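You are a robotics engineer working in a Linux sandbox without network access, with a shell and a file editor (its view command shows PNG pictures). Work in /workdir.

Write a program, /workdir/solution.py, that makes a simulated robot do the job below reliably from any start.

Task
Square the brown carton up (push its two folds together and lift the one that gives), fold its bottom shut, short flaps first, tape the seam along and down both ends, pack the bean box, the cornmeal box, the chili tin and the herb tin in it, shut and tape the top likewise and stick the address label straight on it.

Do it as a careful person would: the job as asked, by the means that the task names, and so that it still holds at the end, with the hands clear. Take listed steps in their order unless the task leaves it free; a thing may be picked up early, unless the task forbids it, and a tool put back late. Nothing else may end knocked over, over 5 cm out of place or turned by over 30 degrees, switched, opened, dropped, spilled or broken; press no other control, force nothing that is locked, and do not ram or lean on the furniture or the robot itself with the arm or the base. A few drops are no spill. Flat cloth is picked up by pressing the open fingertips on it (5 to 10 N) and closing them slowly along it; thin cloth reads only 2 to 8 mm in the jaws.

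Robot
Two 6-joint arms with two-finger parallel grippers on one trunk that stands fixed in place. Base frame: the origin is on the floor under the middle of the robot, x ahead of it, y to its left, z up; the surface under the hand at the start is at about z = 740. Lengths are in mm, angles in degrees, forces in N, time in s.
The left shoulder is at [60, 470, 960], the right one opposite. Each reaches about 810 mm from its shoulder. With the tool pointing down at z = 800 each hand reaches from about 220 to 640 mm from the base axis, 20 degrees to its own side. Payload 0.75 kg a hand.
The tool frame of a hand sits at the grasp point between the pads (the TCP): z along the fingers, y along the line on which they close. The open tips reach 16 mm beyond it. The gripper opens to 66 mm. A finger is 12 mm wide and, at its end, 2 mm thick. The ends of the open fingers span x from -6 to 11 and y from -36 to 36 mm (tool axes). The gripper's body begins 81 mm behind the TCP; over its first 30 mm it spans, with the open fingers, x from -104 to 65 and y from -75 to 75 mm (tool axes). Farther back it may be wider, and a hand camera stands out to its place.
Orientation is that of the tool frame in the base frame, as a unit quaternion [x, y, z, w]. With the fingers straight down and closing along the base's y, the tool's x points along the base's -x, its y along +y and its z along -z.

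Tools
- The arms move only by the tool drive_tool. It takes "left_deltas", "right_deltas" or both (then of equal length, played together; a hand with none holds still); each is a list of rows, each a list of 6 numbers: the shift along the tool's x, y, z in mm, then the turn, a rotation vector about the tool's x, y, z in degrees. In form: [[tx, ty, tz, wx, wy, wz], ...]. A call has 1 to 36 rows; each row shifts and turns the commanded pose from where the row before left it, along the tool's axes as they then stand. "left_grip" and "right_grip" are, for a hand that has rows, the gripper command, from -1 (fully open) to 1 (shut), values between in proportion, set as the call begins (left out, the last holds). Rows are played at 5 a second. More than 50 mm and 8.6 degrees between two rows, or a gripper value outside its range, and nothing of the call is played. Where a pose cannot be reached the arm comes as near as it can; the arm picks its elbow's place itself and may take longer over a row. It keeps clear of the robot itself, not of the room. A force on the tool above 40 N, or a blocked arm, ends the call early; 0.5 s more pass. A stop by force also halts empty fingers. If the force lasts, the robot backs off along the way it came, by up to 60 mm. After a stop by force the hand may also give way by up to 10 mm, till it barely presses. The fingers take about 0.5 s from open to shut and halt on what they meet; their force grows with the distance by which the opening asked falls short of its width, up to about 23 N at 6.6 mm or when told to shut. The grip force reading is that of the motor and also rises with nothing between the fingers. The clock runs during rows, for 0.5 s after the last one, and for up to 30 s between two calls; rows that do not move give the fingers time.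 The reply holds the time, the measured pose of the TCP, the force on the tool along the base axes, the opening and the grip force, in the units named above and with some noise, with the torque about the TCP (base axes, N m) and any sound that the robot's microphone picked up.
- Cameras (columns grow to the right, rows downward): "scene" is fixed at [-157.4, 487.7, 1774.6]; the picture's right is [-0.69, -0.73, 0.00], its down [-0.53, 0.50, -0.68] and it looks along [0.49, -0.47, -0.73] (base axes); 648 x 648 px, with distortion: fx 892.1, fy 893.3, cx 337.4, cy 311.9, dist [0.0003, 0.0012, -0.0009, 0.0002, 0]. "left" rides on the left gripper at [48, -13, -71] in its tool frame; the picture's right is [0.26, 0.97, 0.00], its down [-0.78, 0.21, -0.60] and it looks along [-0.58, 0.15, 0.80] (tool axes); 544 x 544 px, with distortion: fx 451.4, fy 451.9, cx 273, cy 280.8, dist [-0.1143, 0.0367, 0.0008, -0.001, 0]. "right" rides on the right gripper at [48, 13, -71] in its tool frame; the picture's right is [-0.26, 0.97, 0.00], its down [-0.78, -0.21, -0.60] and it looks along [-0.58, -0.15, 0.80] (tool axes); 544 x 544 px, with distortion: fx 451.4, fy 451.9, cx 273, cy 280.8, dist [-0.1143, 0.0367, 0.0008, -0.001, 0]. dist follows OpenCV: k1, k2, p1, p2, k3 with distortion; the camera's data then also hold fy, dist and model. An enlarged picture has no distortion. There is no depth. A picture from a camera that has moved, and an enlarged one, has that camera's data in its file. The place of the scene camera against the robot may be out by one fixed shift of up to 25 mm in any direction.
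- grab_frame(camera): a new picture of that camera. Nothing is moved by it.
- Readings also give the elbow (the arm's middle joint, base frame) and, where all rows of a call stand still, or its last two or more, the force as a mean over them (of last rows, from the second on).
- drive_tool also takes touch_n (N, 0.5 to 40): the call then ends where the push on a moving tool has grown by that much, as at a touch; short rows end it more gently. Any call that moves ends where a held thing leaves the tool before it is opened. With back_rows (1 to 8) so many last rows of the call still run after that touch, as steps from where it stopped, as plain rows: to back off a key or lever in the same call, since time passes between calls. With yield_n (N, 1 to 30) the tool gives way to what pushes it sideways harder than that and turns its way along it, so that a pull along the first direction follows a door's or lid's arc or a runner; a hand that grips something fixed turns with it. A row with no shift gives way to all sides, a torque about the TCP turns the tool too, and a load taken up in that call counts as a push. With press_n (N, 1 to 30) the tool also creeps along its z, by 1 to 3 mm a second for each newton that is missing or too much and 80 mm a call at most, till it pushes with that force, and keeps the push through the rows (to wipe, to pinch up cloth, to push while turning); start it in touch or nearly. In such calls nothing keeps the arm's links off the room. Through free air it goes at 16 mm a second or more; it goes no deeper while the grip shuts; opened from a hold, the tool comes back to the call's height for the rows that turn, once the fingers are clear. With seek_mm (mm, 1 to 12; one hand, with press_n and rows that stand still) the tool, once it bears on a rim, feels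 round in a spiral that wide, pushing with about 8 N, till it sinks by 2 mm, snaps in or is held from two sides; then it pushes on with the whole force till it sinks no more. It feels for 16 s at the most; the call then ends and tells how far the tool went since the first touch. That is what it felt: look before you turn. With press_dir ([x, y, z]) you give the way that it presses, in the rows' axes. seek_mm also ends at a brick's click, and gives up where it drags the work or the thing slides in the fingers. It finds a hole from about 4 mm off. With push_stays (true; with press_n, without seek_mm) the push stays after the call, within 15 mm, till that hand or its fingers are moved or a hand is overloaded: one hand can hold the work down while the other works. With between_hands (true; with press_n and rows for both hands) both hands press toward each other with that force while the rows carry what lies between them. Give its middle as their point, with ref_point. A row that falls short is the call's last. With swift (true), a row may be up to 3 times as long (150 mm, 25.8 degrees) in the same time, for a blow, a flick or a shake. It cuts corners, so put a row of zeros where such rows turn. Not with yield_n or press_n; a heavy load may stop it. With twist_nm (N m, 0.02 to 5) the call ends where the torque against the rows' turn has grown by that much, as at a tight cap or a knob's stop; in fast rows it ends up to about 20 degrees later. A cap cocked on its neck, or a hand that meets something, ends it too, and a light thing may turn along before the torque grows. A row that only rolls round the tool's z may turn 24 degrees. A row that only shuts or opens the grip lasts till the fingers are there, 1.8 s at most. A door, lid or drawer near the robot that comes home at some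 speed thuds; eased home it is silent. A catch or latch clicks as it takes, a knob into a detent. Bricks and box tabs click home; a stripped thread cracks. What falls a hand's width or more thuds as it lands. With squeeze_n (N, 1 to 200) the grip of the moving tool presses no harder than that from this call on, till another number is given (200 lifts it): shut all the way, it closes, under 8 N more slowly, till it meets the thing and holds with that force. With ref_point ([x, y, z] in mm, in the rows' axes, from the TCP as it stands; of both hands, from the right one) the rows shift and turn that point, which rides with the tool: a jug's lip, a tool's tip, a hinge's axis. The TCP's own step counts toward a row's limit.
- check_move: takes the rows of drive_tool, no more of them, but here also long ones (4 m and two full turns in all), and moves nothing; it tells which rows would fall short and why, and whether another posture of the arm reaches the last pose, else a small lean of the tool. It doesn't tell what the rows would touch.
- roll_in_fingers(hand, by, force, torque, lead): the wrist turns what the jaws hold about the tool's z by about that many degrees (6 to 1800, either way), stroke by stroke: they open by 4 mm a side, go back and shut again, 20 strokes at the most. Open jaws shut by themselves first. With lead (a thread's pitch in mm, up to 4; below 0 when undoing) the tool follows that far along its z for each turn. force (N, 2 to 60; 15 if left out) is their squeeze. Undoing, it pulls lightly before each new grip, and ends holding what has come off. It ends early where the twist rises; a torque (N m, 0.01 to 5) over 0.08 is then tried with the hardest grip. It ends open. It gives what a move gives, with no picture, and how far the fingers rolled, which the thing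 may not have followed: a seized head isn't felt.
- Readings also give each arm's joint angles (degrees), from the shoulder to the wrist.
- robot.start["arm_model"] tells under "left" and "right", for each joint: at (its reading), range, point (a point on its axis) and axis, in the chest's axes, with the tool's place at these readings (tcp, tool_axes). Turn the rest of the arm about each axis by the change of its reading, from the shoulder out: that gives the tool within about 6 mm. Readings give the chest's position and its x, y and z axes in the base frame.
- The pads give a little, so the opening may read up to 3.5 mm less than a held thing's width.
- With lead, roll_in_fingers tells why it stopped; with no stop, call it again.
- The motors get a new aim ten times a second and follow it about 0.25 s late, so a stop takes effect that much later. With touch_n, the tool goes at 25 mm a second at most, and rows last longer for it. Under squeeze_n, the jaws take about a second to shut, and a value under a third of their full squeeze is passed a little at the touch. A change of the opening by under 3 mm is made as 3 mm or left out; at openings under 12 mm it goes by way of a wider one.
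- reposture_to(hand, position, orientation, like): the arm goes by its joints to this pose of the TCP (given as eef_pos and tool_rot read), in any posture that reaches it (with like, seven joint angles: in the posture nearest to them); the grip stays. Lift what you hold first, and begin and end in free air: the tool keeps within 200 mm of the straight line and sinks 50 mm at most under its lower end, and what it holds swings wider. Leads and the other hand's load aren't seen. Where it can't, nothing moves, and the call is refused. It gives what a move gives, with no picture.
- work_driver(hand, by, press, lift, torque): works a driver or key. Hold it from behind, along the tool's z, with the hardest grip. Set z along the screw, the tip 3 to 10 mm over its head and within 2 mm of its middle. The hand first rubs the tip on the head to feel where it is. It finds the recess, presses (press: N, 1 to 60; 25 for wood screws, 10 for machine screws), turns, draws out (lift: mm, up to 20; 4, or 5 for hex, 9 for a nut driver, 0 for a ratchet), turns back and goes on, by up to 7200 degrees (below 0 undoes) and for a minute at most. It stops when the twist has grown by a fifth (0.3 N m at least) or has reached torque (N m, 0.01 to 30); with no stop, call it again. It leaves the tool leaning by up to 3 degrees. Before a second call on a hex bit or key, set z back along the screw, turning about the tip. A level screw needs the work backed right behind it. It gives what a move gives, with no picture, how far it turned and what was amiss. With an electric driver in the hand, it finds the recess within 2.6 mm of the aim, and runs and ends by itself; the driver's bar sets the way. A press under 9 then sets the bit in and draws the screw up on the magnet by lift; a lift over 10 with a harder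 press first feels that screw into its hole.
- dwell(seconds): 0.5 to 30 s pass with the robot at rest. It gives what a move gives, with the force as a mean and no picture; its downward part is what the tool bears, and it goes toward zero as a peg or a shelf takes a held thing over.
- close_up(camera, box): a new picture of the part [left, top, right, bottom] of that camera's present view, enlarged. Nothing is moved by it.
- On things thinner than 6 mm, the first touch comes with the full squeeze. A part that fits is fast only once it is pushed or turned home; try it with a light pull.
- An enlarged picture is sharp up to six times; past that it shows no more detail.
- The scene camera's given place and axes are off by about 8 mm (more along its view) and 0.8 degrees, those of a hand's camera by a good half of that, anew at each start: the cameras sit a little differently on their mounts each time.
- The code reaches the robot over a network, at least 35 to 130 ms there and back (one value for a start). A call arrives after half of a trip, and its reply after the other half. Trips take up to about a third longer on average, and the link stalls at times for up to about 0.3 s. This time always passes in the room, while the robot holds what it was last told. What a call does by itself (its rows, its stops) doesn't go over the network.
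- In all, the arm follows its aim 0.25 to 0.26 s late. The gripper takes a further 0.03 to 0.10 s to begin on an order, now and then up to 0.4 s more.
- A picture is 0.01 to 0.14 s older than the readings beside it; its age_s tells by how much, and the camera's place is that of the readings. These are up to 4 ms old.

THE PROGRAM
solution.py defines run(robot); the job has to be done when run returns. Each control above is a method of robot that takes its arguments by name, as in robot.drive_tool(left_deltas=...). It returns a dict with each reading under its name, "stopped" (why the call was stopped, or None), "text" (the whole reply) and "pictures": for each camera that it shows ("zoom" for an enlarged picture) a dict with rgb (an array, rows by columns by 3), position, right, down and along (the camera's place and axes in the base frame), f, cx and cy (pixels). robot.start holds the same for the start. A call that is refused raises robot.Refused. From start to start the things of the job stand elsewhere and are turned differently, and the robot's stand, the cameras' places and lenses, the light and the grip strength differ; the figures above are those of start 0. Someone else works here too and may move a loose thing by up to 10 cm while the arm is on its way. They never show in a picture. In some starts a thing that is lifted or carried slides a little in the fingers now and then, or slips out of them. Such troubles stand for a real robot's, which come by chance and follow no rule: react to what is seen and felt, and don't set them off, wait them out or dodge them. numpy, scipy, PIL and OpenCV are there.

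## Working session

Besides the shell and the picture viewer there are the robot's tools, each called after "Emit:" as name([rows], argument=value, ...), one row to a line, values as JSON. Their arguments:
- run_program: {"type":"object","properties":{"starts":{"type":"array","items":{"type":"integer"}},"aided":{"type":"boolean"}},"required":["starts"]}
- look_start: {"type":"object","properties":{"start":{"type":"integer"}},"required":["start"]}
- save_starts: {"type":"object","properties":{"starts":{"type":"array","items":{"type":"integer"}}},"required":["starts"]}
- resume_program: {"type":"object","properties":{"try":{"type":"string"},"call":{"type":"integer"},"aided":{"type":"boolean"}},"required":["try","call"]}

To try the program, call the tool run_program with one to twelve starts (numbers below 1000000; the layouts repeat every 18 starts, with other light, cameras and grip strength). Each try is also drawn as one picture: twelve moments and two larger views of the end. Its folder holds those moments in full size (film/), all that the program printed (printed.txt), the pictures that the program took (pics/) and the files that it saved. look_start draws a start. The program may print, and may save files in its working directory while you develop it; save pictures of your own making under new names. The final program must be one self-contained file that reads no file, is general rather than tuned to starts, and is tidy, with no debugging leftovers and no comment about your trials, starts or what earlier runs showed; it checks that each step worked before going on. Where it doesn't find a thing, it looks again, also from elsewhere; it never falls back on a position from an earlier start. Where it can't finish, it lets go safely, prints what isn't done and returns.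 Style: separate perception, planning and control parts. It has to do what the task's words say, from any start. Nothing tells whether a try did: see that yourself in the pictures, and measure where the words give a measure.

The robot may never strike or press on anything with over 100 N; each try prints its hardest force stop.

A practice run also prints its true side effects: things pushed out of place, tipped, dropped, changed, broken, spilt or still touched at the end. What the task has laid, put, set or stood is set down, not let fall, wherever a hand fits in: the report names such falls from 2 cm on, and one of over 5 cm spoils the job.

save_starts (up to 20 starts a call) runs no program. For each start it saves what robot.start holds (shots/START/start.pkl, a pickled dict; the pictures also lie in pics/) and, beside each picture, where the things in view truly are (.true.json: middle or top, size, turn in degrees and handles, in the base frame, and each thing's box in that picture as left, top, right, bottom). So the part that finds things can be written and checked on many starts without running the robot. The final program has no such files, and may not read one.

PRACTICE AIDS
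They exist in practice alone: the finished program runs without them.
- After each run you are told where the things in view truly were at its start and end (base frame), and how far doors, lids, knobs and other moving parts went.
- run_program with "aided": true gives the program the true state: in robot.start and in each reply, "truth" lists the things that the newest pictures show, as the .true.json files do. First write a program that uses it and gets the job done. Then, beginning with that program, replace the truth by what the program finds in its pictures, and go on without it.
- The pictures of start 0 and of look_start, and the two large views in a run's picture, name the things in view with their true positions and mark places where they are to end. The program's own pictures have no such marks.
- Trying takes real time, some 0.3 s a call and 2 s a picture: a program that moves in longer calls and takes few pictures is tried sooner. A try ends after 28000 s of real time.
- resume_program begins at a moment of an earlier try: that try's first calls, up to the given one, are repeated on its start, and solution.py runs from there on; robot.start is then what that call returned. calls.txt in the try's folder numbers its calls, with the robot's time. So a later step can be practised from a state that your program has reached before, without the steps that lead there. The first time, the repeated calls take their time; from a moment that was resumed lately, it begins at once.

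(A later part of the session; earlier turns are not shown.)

```bash
cd /workdir && cat parts/70_job.py
```

```text
# ======================================================================================================================
# The job
# ======================================================================================================================

# From where the standing carton is looked at, in this order: hand, azimuth, tilt and distance.
VIEWPOINTS = [("left", -60, 55, 400), ("right", 150, 12, 350), ("right", 75, 66, 380), ("left", -80, 30, 380),
              ("right", 40, 45, 420), ("left", -35, 45, 420)]
# From where the tape on each face is looked at, and by how much it differs from the card at the least.
TAPE_VIEWPOINTS = {TOP: [("right", 150, 12, 350), ("right", 60, 20, 300)],
                   FAR: [("right", 135, 45, 280), ("right", 170, 25, 280)],
                   NEAR: [("right", 45, 45, 280), ("left", -45, 45, 300)]}
TAPE_CONTRAST = 0.12


class Job(Worker):
    """The steps of the job, each of which checks its own outcome."""

    RETRIES = 5

    def __init__(self, robot):
        super().__init__(robot)
        self.sites = self.lying = self.holding = self.gun_home = None
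        self.label_laid = False

    def attempt(self, step):
        """Does a step; after trouble it frees the hands, looks at the carton again and does what is left of the step."""
        for retry in range(self.RETRIES + 1):
            try:
                if retry:
                    self.recover()
                return step()
            except Trouble:
                if retry == self.RETRIES:
                    raise

    def free_hands(self):
        """Draws both hands back from the work and puts down what they carry. A peeled label has no place but the carton."""
        for hand in ("right", "left"):
            if self.arms[hand].load is None and 0.5 < self.hands.opening(hand) < 8:
                self.hands.grip(hand, 30)
            if hand == "left":
                self.let_up()
            self.back_off(hand)
        for hand, arm in self.arms.items():
            if arm.load is not None and arm.load.name != "label":
                self.check_hold(hand)
                if arm.load.name in GOODS:
                    self.set_down(hand, self.scene.spots[arm.load.name])
                else:
                    self.put_gun_back()

    def recover(self):
        self.free_hands()
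        if self.scene.carton is not None and self.scene.carton.pose.z[2] > 0.5:
            self.sight_carton([hand for hand in HANDS if self.arms[hand].load is None])

    def give_up(self):
        """Leaves the work with the hands empty and clear, as far as they can be got so."""
        for act in (self.free_hands, self.free_hands, self.finish):
            with contextlib.suppress(Trouble):
                act()

    def seek(self, name):
        self.let_up()
        return super().seek(name)

    def stands_in(self, name, room):
        return gap_between(blocks_of(GOODS[name], self.scene.spots[name]), room) < -8

    def make_room(self):
        """Chooses where to work, and moves the goods that stand there, or that could not be fetched once the carton does."""
        spots = self.scene.spots
        self.sites = choose_sites(self.spaces([*GOODS, "flat carton", "table"]), spots["flat carton"])
        room = working_room(self.sites, spots["flat carton"])
        carton = Carton.standing(upright_spot(self.sites.station), 90, (0, -28, 0, -28), True).blocks()

        def later(name):
            return self.spaces([name, "flat carton"], carton)["left"]

        for _ in range(2 * len(GOODS)):
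            hindering = [name for name in GOODS if self.stands_in(name, room)]
            remote = [name for name in GOODS if best_grasp(later(name), spots[name], goods_grasps(name))[0] < 6]
            if not any(self.bring(name, later(name), goods_grasps(name, (0, 12, -12)), room) for name in hindering + remote):
                break
        if hindering:
            raise Trouble("the goods could not be put aside")

    def sight_flat(self):
        last = self.scene.spots["flat carton"]
        self.park("left")
        view = self.look("right", last @ vec(0, -HALF_WIDTH, 0), 30, 12, 420)
        spot = find([view], FLAT, last, 130, 45) or self.seek("flat carton")
        (x, y, yaw), _, _ = fit_outline([view], "brown", lambda v: Carton.lying(level(v[0], v[1], TABLE, v[2]), 2).solids(),
                                        (*spot.p[:2], spot.yaw), (8, 8, 3), (9, 6, 4, 3))
        self.scene.spots["flat carton"] = level(x, y, TABLE, yaw)
        return self.scene.spots["flat carton"]

    def place_flat(self):
        """Drags the flat carton, one end at a time, to where both hands reach its folds."""
        goal = self.sites.flat
        for _ in range(8):
            spot = self.sight_flat()
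            misses = {along: norm(goal @ (Y * along) - spot @ (Y * along)) for along in (70, -220)}
            if max(misses.values()) < 14:
                return
            along = 70 if misses[70] > 14 else -220
            space = self.space("right", ["flat carton", "table"], 0)
            ways = [[flat_drag(spot.blend(goal, share), along, turn) for share in (0, 0.5, 1)] for turn in range(0, 360, 30)]
            way = max(ways, key=lambda poses: space.rate(poses) - abs(self.arms["right"].chain.solve(poses[0])[5]) / 50)
            self.travel("right", way[0].moved(Z * 40), 0)
            self.hands.move({"right": way[0].moved(Z * 3)}, step=12)
            self.hands.move({"right": way[:1] * 5 + way[1:]}, step=10, press_n=6)
            self.hands.withdraw("right", Z * 50)
        raise Trouble("the flat carton could not be drawn into place")

    def sight_tube(self, spot):
        """Finds the lying carton, however far it is open; gives its spot and its corner's angle."""
        def build(values):
            return Carton.lying(level(*values[:2], TABLE, values[2]), values[3])

        starts = [(spot.p[0], spot.p[1] + shift, spot.yaw, corner) for corner in range(2, 136, 22) for shift in (-50, 0, 50, 100)]
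        views, middle = [], spot @ vec(-30, 0, 75)
        for round_ in range(2):
            views += [self.look("right", middle, 40 + 40 * round_, 35, 400), self.look("left", middle, -55 - 25 * round_, 45, 420)]
            values = find_carton(views, build, starts, (16, 16, 5, 10))
            if values is not None:
                self.scene.spots.pop("flat carton", None)
                self.scene.carton, self.lying = build(values), level(*values[:2], TABLE, values[2])
                return self.lying, max(values[3], 2)
        raise Trouble("the carton is not to be made out")

    def lift_fold(self, spot, corner, rise):
        """Pushes the folds together and lifts the right one, rise above its middle; True if it came along."""
        hands = self.hands
        outward = {hand: spot.y * SIDE[hand] for hand in HANDS}
        starts = {"left": fold_stop(spot, corner).moved(outward["left"] * 8),
                  "right": fold_hook(spot, corner).moved(outward["right"] * 8 + Z * rise)}
        for hand, opening in (("right", FULL_OPENING), ("left", 0)):
            self.travel(hand, starts[hand].ahead(-50), opening)
        hands.move({hand: starts[hand].moved(Z * 6) for hand in HANDS}, step=12)
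        hands.move({"left": pressing(starts["left"], -3 * Z), "right": starts["right"]}, step=4)
        hands.settle("right")
        stages = [(corner, 3)] + [stage for stage in ((2.1, 15), (4, 24), (10, 26), (20, 16), (32, 9), (45, 5)) if stage[0] > corner]
        hands.move({"left": [pressing(fold_stop(spot, angle), force * outward["right"] - 3 * Z) for angle, force in stages],
                    "right": [pressing(fold_hook(spot, angle).moved(Z * rise * (angle < 20)), force * outward["left"])
                              for angle, force in stages]}, step=7)
        view = self.snap("right")
        return max((corner, 45), key=lambda angle: likeness([view], "brown", Carton.lying(spot, angle).solids())) >= 45

    def bend_over(self, spot, corner):
        """Opens the carton on, and bends it so far past square that it springs back to square; gives its spot."""
        hands, tube = self.hands, spot.moved(spot.y * ((self.sites.tube.p - spot.p) @ spot.y))
        stages = [(spot.blend(tube, share), corner + (90 - corner) * share) for share in np.linspace(0.1, 1, 10)]
        hands.move({"left": [pressing(fold_stop(*stage).moved(Z * 3), -4 * spot.y) for stage in stages],
                    "right": [pressing(fold_hook(*stage), 4 * spot.y) for stage in stages]}, step=12)
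        hands.move({"right": pressing(top_drag(tube, 90), 4 * spot.y - 18 * Z)}, step=5, turn=3)
        away = fold_stop(tube, 90).ahead(-30)
        hands.move({"left": [away, away.moved(tube.y * 110 + Z * 130)]})
        hands.move({"right": [pressing(top_drag(tube, angle), np.interp(angle, (100, 135), (-18, -7)) * Z + 3 * spot.y)
                              for angle in np.linspace(94, 135, 10)]}, step=8)
        hands.call("dwell", seconds=8)
        hands.move({"right": [pressing(top_drag(tube, angle), -4 * Z) for angle in np.linspace(130, 105, 6)]
                    + [top_drag(tube, 100).moved(Z * 50)]}, step=12)
        return tube

    def square(self):
        spot, corner = (self.scene.spots["flat carton"], 2) if self.lying is None else self.sight_tube(self.lying)
        for rise in (1, -2, 4, 1, 7):
            if corner > 80:
                return
            self.lying = spot
            if self.lift_fold(spot, corner, rise):
                spot = self.bend_over(spot, max(corner, 45))
            else:
                self.hands.move({hand: self.hands.pose(hand).ahead(-50).moved(Y * 10 * SIDE[hand]) for hand in HANDS})
            self.scene.carton = Carton.lying(spot, 90)
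            spot, corner = self.sight_tube(spot)
        raise Trouble("the carton would not stay square")

    def stand(self):
        """Takes the tube by a short flap and stands it on the station, bottom up."""
        hands, tube = self.hands, self.scene.carton
        if tube.pose.z[2] < 0.5:
            goal, pinch = Carton.standing(self.sites.station, tube.corner, (0, 0, 0, 0), False), flap_pinch(tube)
            self.park("left")
            self.travel("right", (tube.pose @ pinch).ahead(-40), 40)
            hands.move({"right": tube.pose @ pinch}, step=12)
            if not 0.5 < hands.grip("right", 0, squeeze_n=200) < 7:
                hands.move({"right": (tube.pose @ pinch).ahead(-40)}, opening={"right": 40})
                self.sight_tube(self.lying)
                raise Trouble("the flap is not in the hand")
            hands.move({"right": [frame @ pinch for frame in turning_up(tube, goal)]}, step=20)
            self.scene.carton = goal
            hands.move({"right": goal.pose @ pinch}, step=6)
            hands.grip("right", 30)
            hands.move({"right": (goal.pose @ pinch).ahead(-50)}, step=15)
        self.sight_carton()

    def sight_carton(self, hands=HANDS):
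        """Finds the standing carton again: where it is, how square it is and how its upper flaps stand."""
        known = self.scene.carton

        def build(values):
            return Carton(level(*values[:2], known.pose.p[2], values[2]), values[3], values[4:], known.lower)

        place = vec(*known.pose.p[:2], known.pose.yaw, known.corner)
        starts = [np.r_[place, known.upper]]
        starts += [np.r_[place, known.with_flaps({side: angle}).upper] for side in range(4) for angle in (0, 45)]
        views = []
        for hand, *viewpoint in (entry for entry in VIEWPOINTS if entry[0] in hands):
            views.append(self.look(hand, known.pose.p - Z * 25, *viewpoint))
            if len(views) == 3:
                starts += [starts[0] + np.r_[x, y, np.zeros(6)] for x in (-60, 0, 60) for y in (-60, 0, 60)]
            values = find_carton(views, build, starts, (12, 12, 4, 3, 12, 12, 12, 12)) if len(views) > 1 else None
            if values is not None:
                self.scene.carton = build(values)
                return self.scene.carton
        raise Trouble("the carton is not to be made out")

    def fold_short(self, side):
        """Bends a short flap so far in that it stays nearly shut."""
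        hands, carton = self.hands, self.scene.carton
        farthest = 131 if carton.lower.any() else 138

        def pull(angle, depth):
            return flap_pull(carton, side, angle, 1, 1 if side == FAR else -1, depth, 46 if side == FAR else 42)

        first = max(carton.upper[side] - 4, -10)
        self.travel("right", pull(first, -35), 0)
        hands.move({"right": [pull(angle, np.interp(angle, (first, first + 3, 30, 60), (0, 8, 6, 2)))
                              for angle in np.r_[first, np.linspace(first + 3, farthest, 24)]]}, step=10)
        hands.call("dwell", seconds=6)
        hands.move({"right": [pull(122, 0), pull(108, 0), pull(108, -130)]})
        self.scene.carton = carton.with_flaps({side: 78})

    def fold_shorts(self):
        for side in (FAR, NEAR):
            if self.scene.carton.upper[side] < 65:
                self.park("left")
                self.fold_short(side)
                if self.sight_carton().upper[side] < 65:
                    raise Trouble("a short flap did not stay in")

    def fold_longs(self):
        """Folds the long flaps over the short ones, which the right hand holds down till the first one covers them.

        Ends with the left hand holding both shut.
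        """
        hands, carton = self.hands, self.scene.carton

        def push(side, first, last, depth):
            return [flap_push(carton, side, angle, depth) for angle in np.linspace(first, last, int(abs(last - first) / 5) + 2)]

        covered = max(carton.upper[[LEFT, RIGHT]]) > 28
        if not covered:
            self.travel("right", short_flap_hold(carton, 110), FULL_OPENING)
        self.travel("left", flap_push(carton, LEFT, carton.upper[LEFT], -25), 0)
        if not covered:
            hands.move({"right": short_flap_hold(carton, 35)})
            hands.move({"right": short_flap_hold(carton, -6)}, step=6)
            hands.move({"left": push(LEFT, carton.upper[LEFT], 35, 6)}, step=8, hold=1)
            hands.move({"right": [short_flap_hold(carton, 40), short_flap_hold(carton, 110),
                                  short_flap_hold(carton, 120).moved(-carton.pose.y * 100)]})
        hands.move({"left": push(LEFT, carton.upper[LEFT] if covered else 35, 88, 3)}, step=10, hold=8)
        keep = [flap_keep(carton, angle, np.interp(angle, (50, 90), (0, 8))) for angle in range(27, 91, 7)]
        hands.move({"left": push(LEFT, 80, 32, -7) + [keep[0].pose.moved(Z * 30)] + keep}, step=12)
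        self.scene.carton = carton.with_flaps({LEFT: 85})
        self.travel("right", flap_push(carton, RIGHT, carton.upper[RIGHT], -25), 0)
        hands.move({"right": push(RIGHT, carton.upper[RIGHT], 50, 6) + push(RIGHT, 55, 85, 3) + [seam_hold(carton, -1)]}, step=8)
        hands.call("dwell", seconds=3)
        hands.move({"left": [keep[-1].pose.moved(carton.pose.y * y + Z * z) for y, z in ((5, 30), (50, 110))]}, step=15)
< truncated lines 272-317 >
...oad, self.scene.spots["tape gun"] = None, spot
        hands.grip("right", 40)
        hands.move({"right": [pose.moved(Z * 7).ahead(-40), pose.ahead(-110)]}, step=15)

    def roll(self, carton, face, places, force):
        """Rolls the gun through places along and above the seam; it makes up for the arm's lag, and presses harder where
        no tape comes off.

        Yields for each place how far it lies from the last rip, and how far the hand has gone on for want of a surface.
        """
        hands, roller, shift, taken = self.hands, GUN_HELD.inv().p, np.zeros(3), vec(*places[0])
        into, gains = {FAR: -X, TOP: -Z, NEAR: X}[face], [1.0, 1.08, 1.16]
        for place in places:
            while True:
                goal = gun_at(carton, face, *(place + shift[::2]), gains[0] * vec(*force))
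                hands.move({"right": goal._replace(pose=goal.pose.moved(carton.pose.y * shift[1]))}, step=6, turn=2)
                taken = vec(*place) if hands.heard("rip") else taken
                if len(gains) == 1 or norm(place - taken) < 1.1 * TAPE_STRETCH or (face != TOP and place[1] > -4):
                    break
                gains.pop(0)
            error = (hands.pose("right") @ roller - self.arms["right"].aim @ roller) @ carton.pose.R
            shift -= 0.5 * (error + shift) * (into == 0)
            if face == TOP:
                shift[2] += 0.3 * (hands.force("right")[2] + GUN_WEIGHT + gains[0] * force[1])
            shift = np.clip(shift, -16, 16)
            yield norm(place - taken), error @ into

    def tape_far_end(self, carton):
        """Rolls tape up the far wall and over its rim."""
        hands, touch = self.hands, HALF_LENGTH + CARD + ROLLER
        self.hold_down(carton, -55)
        self.travel("right", gun_at(carton, FAR, touch + 32, -48).pose)
        hands.move({"right": gun_at(carton, FAR, touch + 14, -48)}, step=10)
        hands.move({"right": gun_at(carton, FAR, touch, -48, (-4, 0))}, step=5, turn=2)
        for _ in self.roll(carton, FAR, [(touch, z) for z in range(-44, 13, 4)], (-7.3, 0)):
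            pass
        hands.move({"right": [gun_at(carton, FAR, touch + 10, 20), gun_at(carton, FAR, touch + 14, 40)]}, step=8, turn=2)

    def tape_top(self, carton, first, drag):
        """Rolls tape along the seam from a place on; the left hand makes way once half of it holds the flaps.

        drag is the push along the seam that the gun is rocked by. False if the tape stopped coming off.
        """
        hands, top = self.hands, ROLLER + CARD / 2
        if first > -8:
            self.hold_down(carton, -55)
        else:
            self.let_up()
        self.travel("right", gun_at(carton, TOP, first, top + 34).pose)
        hands.move({"right": gun_at(carton, TOP, first, top + 10)}, step=10)
        way = np.r_[first, first, np.arange(first, -HALF_LENGTH - 3, -6)]
        for along, (bare, _) in zip(way, self.roll(carton, TOP, [(x, top) for x in way], (-drag, -13.5))):
            if bare > 2.2 * TAPE_STRETCH or along + bare < TAPE_STRETCH - HALF_LENGTH - 3:
                break
            if along < -8 and bare < TAPE_STRETCH:
                self.let_up()
        hands.move({"right": gun_at(carton, TOP, along, top + 26)}, step=10)
        return bare < 2.2 * TAPE_STRETCH

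    def turn_wrist(self, pose):
        """Takes the gun to a pose that needs the wrist bent the other way."""
        arm = self.arms["right"]
        self.hands.move({"right": arm.chain.turn_over(arm.q, arm.chain.solve(pose, -np.sign(arm.q[4])), GUN_HELD.inv().p)}, step=15)

    def tape_near_end(self, carton):
        """Rolls tape down the near wall, and draws the gun away till the tape parts."""
        hands, touch = self.hands, -HALF_LENGTH - CARD - ROLLER
        self.let_up()
        self.travel("right", gun_at(carton, TOP, touch, 45).pose)
        self.turn_wrist(gun_at(carton, NEAR, touch - 14, 24).pose)
        self.hold_down(carton, 5)
        hands.move({"right": gun_at(carton, NEAR, touch - 14, -10)}, step=10)
        hands.move({"right": gun_at(carton, NEAR, touch, -10, (2, 0))}, step=5, hold=1)
        way = np.r_[-6, np.arange(-8, -44, -5)]
        for height, (_, ahead) in zip(way, self.roll(carton, NEAR, [(touch, z) for z in way], (6.8, -0.5))):
            if ahead > 11:
                break
        hands.move({"right": gun_at(carton, NEAR, touch - 10, height + 6)}, step=6, turn=2)
        hands.move({"right": [gun_at(carton, NEAR, touch - 14, 20), gun_at(carton, NEAR, touch - 20, 110)]}, step=15)
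        self.let_up()

    def sight_tape(self):
        """For each face, the stretches of the seam that have no tape."""
        carton, bare = self.scene.carton, {}
        for face, viewpoints in TAPE_VIEWPOINTS.items():
            stretches = carton.stretches(face)
            contrasts = np.full(len(stretches), np.nan)
            for hand, *viewpoint in viewpoints:
                unseen = [stretch.p for stretch, contrast in zip(stretches, contrasts) if not contrast > TAPE_CONTRAST]
                if unseen:
                    view = self.look(hand, np.mean(unseen, 0), *viewpoint)
                    contrasts = np.fmax(contrasts, [tape_contrast(view, stretch) for stretch in align(view, carton).stretches(face)])
            bare[face] = [stretch for stretch, contrast in zip(stretches, contrasts) if not contrast > TAPE_CONTRAST]
        return bare

    def tape(self):
        """Tapes the seam and both ends, and goes over what is still bare with a fresh hold on the gun."""
        bare = {face: self.scene.carton.stretches(face) for face in (FAR, TOP, NEAR)}
        for _ in range(6):
            if self.holding is None:
                if min(self.sight_carton().upper[[LEFT, RIGHT]]) < 75:
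                    self.fold_longs()
                    bare[TOP] = self.scene.carton.stretches(TOP)
                else:
                    bare = self.sight_tape()
            if not any(bare.values()):
                return
            carton, laid, drag = self.scene.carton, True, 0.5
            self.take_gun()
            if bare[FAR]:
                self.tape_far_end(carton)
                bare[FAR], drag = [], 3.2
            if bare[TOP]:
                along = max((carton.pose.inv() @ stretch.p)[0] for stretch in bare[TOP])
                laid = self.tape_top(carton, min(along + TAPE_STRETCH, HALF_LENGTH - 10 - 3.5 * drag), drag)
            if bare[NEAR] and laid:
                self.tape_near_end(carton)
            self.put_gun_back()
            if laid:
                self.let_up()
        raise Trouble("the tape did not take")

    def flip(self):
        """Clamps the carton between both hands' fingertips and turns it over in the air."""
        hands, carton = self.hands, self.scene.carton
        if carton.lower.any():
            return
        first, last = level(*carton.pose.p[:2], TABLE, carton.pose.yaw), upright_spot(self.sites.station)

        def clamp(spot, rise, gap, roll):
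            return {hand: wall_clamp(spot.moved(Z * rise), hand, gap, roll) for hand in HANDS}

        for hand, pose in clamp(first, 0, 45, 90).items():
            self.travel(hand, pose, 0)
        hands.move(clamp(first, 0, 12, 90), step=15)
        hands.settle(*HANDS)
        hands.move(clamp(first, 0, -8, 90), step=5, hold=2)
        way = [clamp(first, 60, -8, 90)]
        way += [clamp(first.blend(last, turn / 180), min(110, 150 - abs(turn - 90)), -8, 90 + turn) for turn in range(15, 181, 15)]
        hands.move({hand: [poses[hand] for poses in way] for hand in HANDS}, step=15)
        self.scene.carton = Carton.standing(last, 180 - carton.corner, carton.lower, True)
        hands.move(clamp(last, 15, -8, 270), step=12)
        hands.move(clamp(last, -2, -8, 270), step=5, hold=2)
        hands.move(clamp(last, 0, 30, 270), step=10)
        hands.move(clamp(last, 110, 60, 270))
        self.sight_carton()

    def bend_longs(self, sense, farthest):
        """Bends both long flaps at once, so that the carton stays put: outward (sense -1) or back in (1)."""
        hands, carton, sides = self.hands, self.scene.carton, {"left": LEFT, "right": RIGHT}

        def touch(hand, angle, depth):
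            pose = flap_pull(carton, sides[hand], angle, sense, -sense * SIDE[hand], 0, 46 if sense < 0 else -35)
            return pose.moved(-Z * depth if sense < 0 else -Y * SIDE[hand] * depth)

        starts = {hand: sense * carton.upper[side] for hand, side in sides.items()}
        for hand in HANDS:
            self.travel(hand, touch(hand, starts[hand], -35), 0)
        hands.move({hand: [touch(hand, angle, 3) for angle in np.linspace(starts[hand], farthest, 12)] for hand in HANDS}, step=8, hold=2)
        hands.move({hand: [touch(hand, angle, -10) for angle in (farthest - 15, farthest - 30)]
                    + [touch(hand, farthest - 30, -10).moved(Z * 60)] for hand in HANDS}, step=15)
        self.scene.carton = carton.with_flaps(dict.fromkeys(sides.values(), sense * (farthest - 27)))
        self.sight_carton()

    def spread(self):
        if max(self.scene.carton.upper[[LEFT, RIGHT]]) > -18:
            self.bend_longs(-1, 63)
        if max(self.scene.carton.upper[[LEFT, RIGHT]]) > -18:
            raise Trouble("the long flaps did not stay spread")

    def unspread(self):
        if min(self.scene.carton.upper[[LEFT, RIGHT]]) < -12:
            self.bend_longs(1, 12)
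        if min(self.scene.carton.upper[[LEFT, RIGHT]]) < -12:
            raise Trouble("the long flaps did not stay upright")

    def fetch(self, name):
        """Gets a box or tin into the right hand's reach, putting others aside where they hinder that; gives the grasp."""
        spots, grasps = self.scene.spots, packing_grasps(name)
        room = [Box(self.scene.carton.pose, (-170, 0, -WALL), (60, HALF_WIDTH + 210, 0)), Box(spots[name], (-170, -90, 0), (170, 90, 50))]
        others = [other for other in GOODS if other != name and other in spots and self.stands_in(other, room)]
        for other in [None, *others]:
            if other:
                self.shift(other, free_places(self.scene, other, room))
            space = self.spaces([name])["right"]
            if best_grasp(space, spots[name], grasps)[0] > 5 or self.bring(name, space, grasps, []):
                return best_grasp(space, spots[name], grasps)[1]
        raise Trouble(f"the {name} cannot be brought to the right hand")

    def pack(self, name):
        """Sets a box or tin into the carton with the right hand."""
        hands, grasp = self.hands, self.fetch(name)
        self.park("left")
        self.pick("right", name, grasp)
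        pose = packing_pose(self.scene.carton, name, grasp)
        self.travel("right", pose.moved(Z * 190), without=[name])
        self.check_hold("right")
        hands.settle("right")
        hands.move({"right": pose.moved(Z * 15)}, step=20)
        hands.move({"right": pose}, step=5)
        self.arms["right"].load = None
        del self.scene.spots[name]
        hands.grip("right", 58)
        hands.move({"right": [pose.ahead(-20), pose.ahead(-20).moved(Z * 170)]}, step=20)

    def pack_all(self):
        for name in GOODS:
            if name in self.scene.spots:
                self.pack(name)
        carton, missing = self.sight_carton(), list(GOODS)
        floor = level(*carton.pose.p[:2], TABLE + 2 * CARD, carton.pose.yaw)
        for azimuth in (150, 30, 270):
            if missing:
                view = self.look("right", floor.p, azimuth, 6, 380)
                missing = [name for name in missing if find([view], GOODS[name]._replace(least=0.3), floor, 95) is None]
        for name in missing:
            self.scene.spots[name] = self.seek(name)
        if missing:
            raise Trouble(f"the {missing[0]} is not in the carton")

    def peel_label(self, place):
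        """The left hand peels the label off its feeder and holds it over a place."""
        hands, arm = self.hands, self.arms["left"]
        if arm.load is None:
            self.park("right")
            view = self.look("left", self.scene.spots["label"].p + Z * LABEL_HEIGHT, -20, 20, 280)
            feeder = self.verify(view, "label").moved(Z * LABEL_HEIGHT)
            self.travel("left", label_pinch(feeder, -95, 10), 20)
            hands.move({"left": [label_pinch(feeder, -72, 0), label_pinch(feeder, -48, 0)]}, step=6)
            hands.settle("left")
            hands.grip("left", 0, squeeze_n=200)
            arm.load = Load("label", BASE, np.array([[0, 0, 50, 40]]), 0, Z * 50)
            hands.move({"left": [label_pinch(feeder, *at) for at in ((-48, 15), (-75, 60), (-85, 110), (-85, 170))]}, step=12)
        hands.move({"left": label_pinch(place, -17, 125)})
        hanging = Box(place @ Pose((-17, 0, 125), rot(Y, 47)), (35, -25, -1), (90, 25, 1))
        for azimuth in (120, 75):
            view = self.look("right", hanging.pose.p, azimuth, 35, 300)
            if np.median(view.sample(view.tint("bright"), view.project(hanging.balls()[:, :3]))) > 0.7:
                return
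        arm.load = None
        raise Trouble("the label is not in the hand")

    def lay_label(self, place):
        """The left hand lets the label down on a place, where the right one tacks it."""
        hands = self.hands
        self.travel("right", dab(place, 50, 70).moved(-Y * 130), 0)
        hands.move({"left": label_pinch(place, -17, 100)}, step=10)
        hands.settle("left")
        hands.move({"left": [label_pinch(place, *at) for at in ((-17, 80), (-17, 66), (-27, 45), (-38, 22), (-42, 13))]}, step=5)
        hands.move({"right": [dab(place, 30, 40).moved(-Y * 20), dab(place, 30, 14)]})
        hands.move({"right": pressing(dab(place, 30, 0), -6 * Z)}, step=4, hold=2)
        self.arms["left"].load, self.label_laid = None, True
        hands.grip("left", 10)
        hands.move({"left": label_pinch(place, -70, 16)}, step=5)
        hands.move({"left": label_pinch(place, -110, 70).moved(Y * 100)})

    def label(self):
        """Sticks the label on the left flap, over the tape's edge, and dabs it down all along."""
        place = self.scene.carton.pose @ Pose((0, 30, CARD / 2))
        if self.label_laid:
            self.travel("right", dab(place, 30, 50), 0)
        else:
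            self.peel_label(place)
            self.lay_label(place)
        way = [dab(place, 30, 18)]
        for along in (10, -15, -45, 45):
            way += [dab(place, along, 18), *[pressing(dab(place, along, 0), -6 * Z)] * 3, dab(place, along, 18)]
        self.hands.move({"right": way}, step=8)
        for azimuth in (90, 150):
            spot = find([self.look("right", place.p, azimuth, 15, 330)], STUCK_LABEL, place, 40, 30)
            if spot is not None and abs(wrap(spot.yaw - place.yaw, 180)) < 8:
                return
        raise Trouble("the label does not lie straight on the carton")

    def finish(self):
        self.park(*HANDS)
```

```bash
cd /workdir && sed -n 270,320p parts/70_job.py && cat parts/80_run.py && cat parts/60_control.py
```

```text
        hands.call("dwell", seconds=3)
        hands.move({"left": [keep[-1].pose.moved(carton.pose.y * y + Z * z) for y, z in ((5, 30), (50, 110))]}, step=15)
        self.scene.carton = carton.with_flaps({LEFT: 88, RIGHT: 85, FAR: 88, NEAR: 88})
        self.hold_down(self.sight_carton(["left"]), -55)
        hands.move({"right": [seam_hold(carton, 35), seam_hold(carton, 70).moved(-carton.pose.y * 70)]})
        self.scene.carton = self.scene.carton.with_flaps(dict.fromkeys(range(4), 90))
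        if min(self.sight_carton(["right"]).upper[[LEFT, RIGHT]]) < 75:
            raise Trouble("a long flap did not stay shut")

    def hold_down(self, carton, along):
        """The left hand presses both long flaps shut, and the carton onto the table."""
        if self.holding != along:
            self.let_up()
            self.travel("left", straddle(carton, along, 75).moved(carton.pose.y * 6), FULL_OPENING)
            self.holding = along
            self.hands.move({"left": [straddle(carton, along, 8), pressing(straddle(carton, along, 0), -22 * Z)]}, step=10)

    def let_up(self):
        if self.holding is not None:
            carton, along, self.holding = self.scene.carton, self.holding, None
            self.hands.move({"left": [straddle(carton, along, 30), straddle(carton, along, 75).moved(carton.pose.y * 150)]})

    def take_gun(self):
        hands, arm, spot = self.hands, self.arms["right"], self.scene.spots["tape gun"]
        spot = self.verify(self.look("right", spot @ vec(-160, 40, 40), spot.yaw, 20, 340), "tape gun")
        self.gun_home = self.gun_home or spot
        pose = handy_gun_spot(arm.chain, spot).moved(Z * GUN_HEIGHT) @ GUN_GRASP
        self.travel("right", pose.ahead(-90), 48)
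        hands.settle("right")
        hands.move({"right": pose}, step=15)
        hands.grip("right", 0, squeeze_n=200)
        balls = np.vstack([block.balls() for block in blocks_of(GUN, GUN_HELD.inv() @ Pose(-Z * GUN_HEIGHT))])
        arm.load = Load("tape gun", GUN_HELD, balls, GUN_WEIGHT, GUN_HELD.inv() @ GUN_CENTRE)
        arm.opening = HANDLE_WIDTH
        hands.move({"right": pose.moved(Z * 120)}, step=15, hold=4)
        self.check_hold("right")

    def put_gun_back(self):
        hands, arm = self.hands, self.arms["right"]
        spot = handy_gun_spot(arm.chain, self.gun_home)
        pose = spot.moved(Z * GUN_HEIGHT) @ GUN_HELD
        if arm.q[4] < 0:
            self.turn_wrist(gun_at(self.scene.carton, TOP, -HALF_LENGTH - CARD - ROLLER, 120).pose)
        self.travel("right", pose.moved(Z * 110), without=["tape gun"])
        hands.move({"right": pose.moved(Z * 30)}, step=20)
        hands.settle("right")
        hands.move({"right": pose.moved(Z * 7)}, step=6)
        arm.load, self.scene.spots["tape gun"] = None, spot
        hands.grip("right", 40)
        hands.move({"right": [pose.moved(Z * 7).ahead(-40), pose.ahead(-110)]}, step=15)

# Each step of the job: what it does, and the method of Job that does it.
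STEPS = [("finding the things", "survey"), ("making room", "make_room"), ("placing the flat carton", "place_flat"),
         ("squaring the carton", "square"), ("standing it bottom up", "stand"),
         ("folding the bottom's short flaps", "fold_shorts"), ("folding the bottom's long flaps", "fold_longs"),
         ("taping the bottom", "tape"), ("turning the carton over", "flip"), ("spreading the top flaps", "spread"),
         ("packing", "pack_all"), ("folding the top's short flaps", "fold_shorts"),
         ("raising the top's long flaps", "unspread"), ("folding the top's long flaps", "fold_longs"),
         ("taping the top", "tape"), ("sticking the label on", "label"), ("clearing the hands", "finish")]


def run(robot):
    job = Job(robot)
    for number, (_, method) in enumerate(STEPS):
        try:
            job.attempt(getattr(job, method))
        except Exception as trouble:
            job.give_up()
            print(f"Stopped: {trouble}. Not done: {', '.join(what for what, _ in STEPS[number:])}.")
            return
    print("The carton is packed, taped and labelled.")
# ======================================================================================================================
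# Control
# ======================================================================================================================

Push = namedtuple("Push", "pose force point")
Load = namedtuple("Load", "name grasp balls weight centre")


class Stopped(Trouble):
    """The robot ended a move early."""


class Arm:
    """One arm: its calibration, where it is meant to be, and the command that gets its soft joints there."""

    GIVE = vec(0.77, 0.29, 0.29, 0.85, 0.45, 1.0)
    SAG = vec(0, 0.135, 0.16, 0.85, 0.55, 1.0)
    FRICTION = vec(0.2, 0.43, 0.44, 0.22, 0.1, 0.3)

    def __init__(self, hand):
        self.hand = hand
        self.nominal, self.chain = Chain(hand), Chain(hand)
        self.offsets, self.mount = np.zeros(6), Pose()
        self.q = self.command = self.load = None
        self.opening = FULL_OPENING
        self.strain, self.lead, self.trim = np.zeros((3, 6))
        self.adrift = True

    @property
    def aim(self):
        return self.chain.pose(self.q)

    def tool_balls(self, opening=None):
        balls = gripper_balls(self.hand, self.opening if opening is None else opening)
        return balls if self.load is None else np.r_[balls, self.load.balls]

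    def waypoint(self, goal, before):
        """Joint angles and the strain beyond them for a Pose, a Push or a posture."""
        if isinstance(goal, np.ndarray):
            return np.r_[goal, np.zeros(6)]
        q = self.chain.solve(goal.pose if isinstance(goal, Push) else goal, np.sign(before[4]))
        if slack(q) < -3:
            raise Trouble(f"a pose is out of the {self.hand} arm's reach")
        strain = self.GIVE * self.chain.torques(q, goal.force, goal.point) if isinstance(goal, Push) else np.zeros(6)
        return np.r_[q, strain]

    def between(self, first, last, straight, count):
        """Waypoints after the first up to the last, along a straight line of the tool or of the joints."""
        shares = np.arange(1, count + 1) / count
        points = first + shares[:, None] * (last - first)
        if straight:
            start, end = self.chain.pose(first[:6]), self.chain.pose(last[:6])
            points[:, :6] = [self.waypoint(start.blend(end, share), first)[:6] for share in shares]
        return points

    def setting(self, q):
        """The joint command that holds a true posture against the weight of the arm and of its load."""
        sag = self.SAG * self.chain.own_weight(q)
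        if self.load is not None:
            sag += self.GIVE * self.chain.torques(q, -self.load.weight * Z, self.chain.pose(q) @ self.load.centre)
        return q - self.offsets - sag + self.trim

    def order(self, point):
        """Takes a waypoint on as the aim; gives the pose to command, with a lead against the joints' friction."""
        self.lead = np.clip(self.lead + 4 * (point[:6] - self.q), np.minimum(self.lead, -self.FRICTION), np.maximum(self.lead, self.FRICTION))
        self.q, self.strain = point[:6], point[6:]
        return self.nominal.pose(self.setting(self.q) + self.strain + self.lead)

    def row_to(self, command):
        step = self.command.inv() @ command
        self.command = command
        return np.r_[step.p, rotvec(step.R)].tolist()


class Hands:
    """Moves both arms in calibrated coordinates and keeps the newest readings."""

    ROWS, ROW_SHIFT, ROW_TURN = 36, 48.0, 8.3

    def __init__(self, robot):
        self.robot, self.reply = robot, robot.start
        self.arms = {hand: Arm(hand) for hand in HANDS}
        self.sounds = ""
        for hand in HANDS:
            self.adopt(hand)

    def joints_read(self, hand):
        return np.delete(vec(*self.reply[hand + "_joint angles"]), 2)

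    def joints(self, hand):
        return self.joints_read(hand) + self.arms[hand].offsets

    def pose(self, hand):
        return self.arms[hand].chain.pose(self.joints(hand))

    def force(self, hand):
        return vec(*self.reply[hand + "_ft_force"])

    def moment(self, hand):
        return vec(*self.reply[hand + "_moment"])

    def opening(self, hand):
        return self.reply[hand + "_opening"]

    def heard(self, sound):
        return sound in str(self.reply.get("heard"))

    def call(self, tool, **arguments):
        try:
            self.reply = getattr(self.robot, tool)(**arguments)
        except self.robot.Refused as refusal:
            raise Trouble(f"{tool} was refused: {refusal}") from refusal
        self.sounds += str(self.reply.get("heard") or "") + " "
        return self.reply

    def adopt(self, hand):
        """Goes on from where the arm is read to be, when its command is not known."""
        arm = self.arms[hand]
        arm.q, arm.command, arm.adrift = self.joints(hand), arm.nominal.pose(self.joints_read(hand)), True
        arm.strain, arm.lead, arm.trim = np.zeros((3, 6))

    def anchor(self, hand, q=None):
        """Goes by the joints to a posture in free air, which also makes the command known again."""
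        arm = self.arms[hand]
        q = arm.q if q is None else q
        setting = arm.setting(q)
        command = arm.nominal.pose(setting)
        self.call("reposture_to", hand=hand, position=command.p.tolist(), like=np.insert(setting, 2, 0).tolist(),
                  orientation=Rotation.from_matrix(command.R).as_quat().tolist())
        arm.q, arm.command, arm.adrift = q, command, False
        arm.strain, arm.lead = np.zeros((2, 6))

    def move(self, goals, step=30.0, turn=6.0, hold=0, opening=None, **options):
        """Takes each named hand through its goals, both in step: straight to a Pose or Push, by joints to a posture.

        A row goes no farther than step and turn; hold adds still rows; opening gives hands a new opening at the start.
        """
        goals = {hand: way if isinstance(way, list) else [way] for hand, way in goals.items()}
        tracks = {hand: [np.r_[self.arms[hand].q, self.arms[hand].strain]] for hand in goals}
        for leg in range(max(map(len, goals.values()))):
            legs, count = {}, 1
            for hand, way in goals.items():
                arm, goal, first = self.arms[hand], way[min(leg, len(way) - 1)], tracks[hand][-1]
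                legs[hand] = first, arm.waypoint(goal, first), not isinstance(goal, np.ndarray)
                probe = np.r_[[first], arm.between(*legs[hand], 4)]
                poses = [arm.chain.pose(point[:6] + point[6:]) for point in probe]
                shift, angle = 4 * np.max([a.gap(b) for a, b in zip(poses, poses[1:])], 0)
                swing = 4 * np.abs(np.diff(probe[:, :6], axis=0)).max()
                count = max(count, int(np.ceil(max(shift / step, angle / turn, swing / 12) - 0.01)))
            for hand in goals:
                tracks[hand] += list(self.arms[hand].between(*legs[hand], count))
        for hand, track in tracks.items():
            if np.abs(np.diff(np.array(track)[:, :6], axis=0)).max() > 60:
                raise Trouble(f"the {hand} wrist would have to turn over on the way")
        self.play({hand: track[1:] + track[-1:] * hold for hand, track in tracks.items()}, opening or {}, options)

    def play(self, tracks, opening, options):
        rows = {hand: [] for hand in tracks}
        for points in zip(*tracks.values()):
            orders = {hand: self.arms[hand].order(point) for hand, point in zip(tracks, points)}
            sizes = [vec(*self.arms[hand].command.gap(order)) / (self.ROW_SHIFT, self.ROW_TURN)
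                     for hand, order in orders.items()]
            for parts in range(int(np.max(sizes)) + 1, 0, -1):
                for hand, order in orders.items():
                    rows[hand].append(self.arms[hand].row_to(self.arms[hand].command.blend(order, 1 / parts)))
        for hand, width in opening.items():
            self.arms[hand].opening = width
            options[hand + "_grip"] = 1 - 2 * width / FULL_OPENING
        for start in range(0, len(next(iter(rows.values()))), self.ROWS):
            reply = self.call("drive_tool", **{hand + "_deltas": rows[hand][start:start + self.ROWS] for hand in rows},
                              **options)
            why = reply["stopped"] or next((key for key in reply if "out of reach" in key), None)
            if why:
                for hand in tracks:
                    self.adopt(hand)
                raise Stopped(why)
        if "press_n" in options:
            for hand in tracks:
                self.adopt(hand)

    def grip(self, hand, width, **options):
        """Opens or shuts a hand where it is; gives the opening reached."""
        arm = self.arms[hand]
        self.play({hand: [np.r_[arm.q, arm.strain]] * 4}, {hand: width}, options)
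        return self.opening(hand)

    def withdraw(self, hand, shift):
        """Shifts a hand from where it is read to be."""
        self.move({hand: self.pose(hand).moved(shift)})

    def settle(self, *hands):
        """Takes out what the joints fall short by in free air; half of it counts as friction and half as a lasting error."""
        for _ in range(4):
            if all(self.pose(hand).gap(self.arms[hand].aim)[0] < 1.3 for hand in hands):
                return
            for hand in hands:
                arm = self.arms[hand]
                lack = arm.q - self.joints(hand)
                lack[np.abs(lack) < 0.08] = 0
                lead = np.sign(lack) * np.maximum(arm.lead * np.sign(lack), 0.6 * arm.FRICTION)
                arm.lead = np.clip(np.where(lack, lead, arm.lead) + 0.4 * lack, -1, 1)
                arm.trim = np.clip(arm.trim + 0.4 * lack, -0.6, 0.6)
            self.move({hand: self.arms[hand].q for hand in hands}, hold=1)
```

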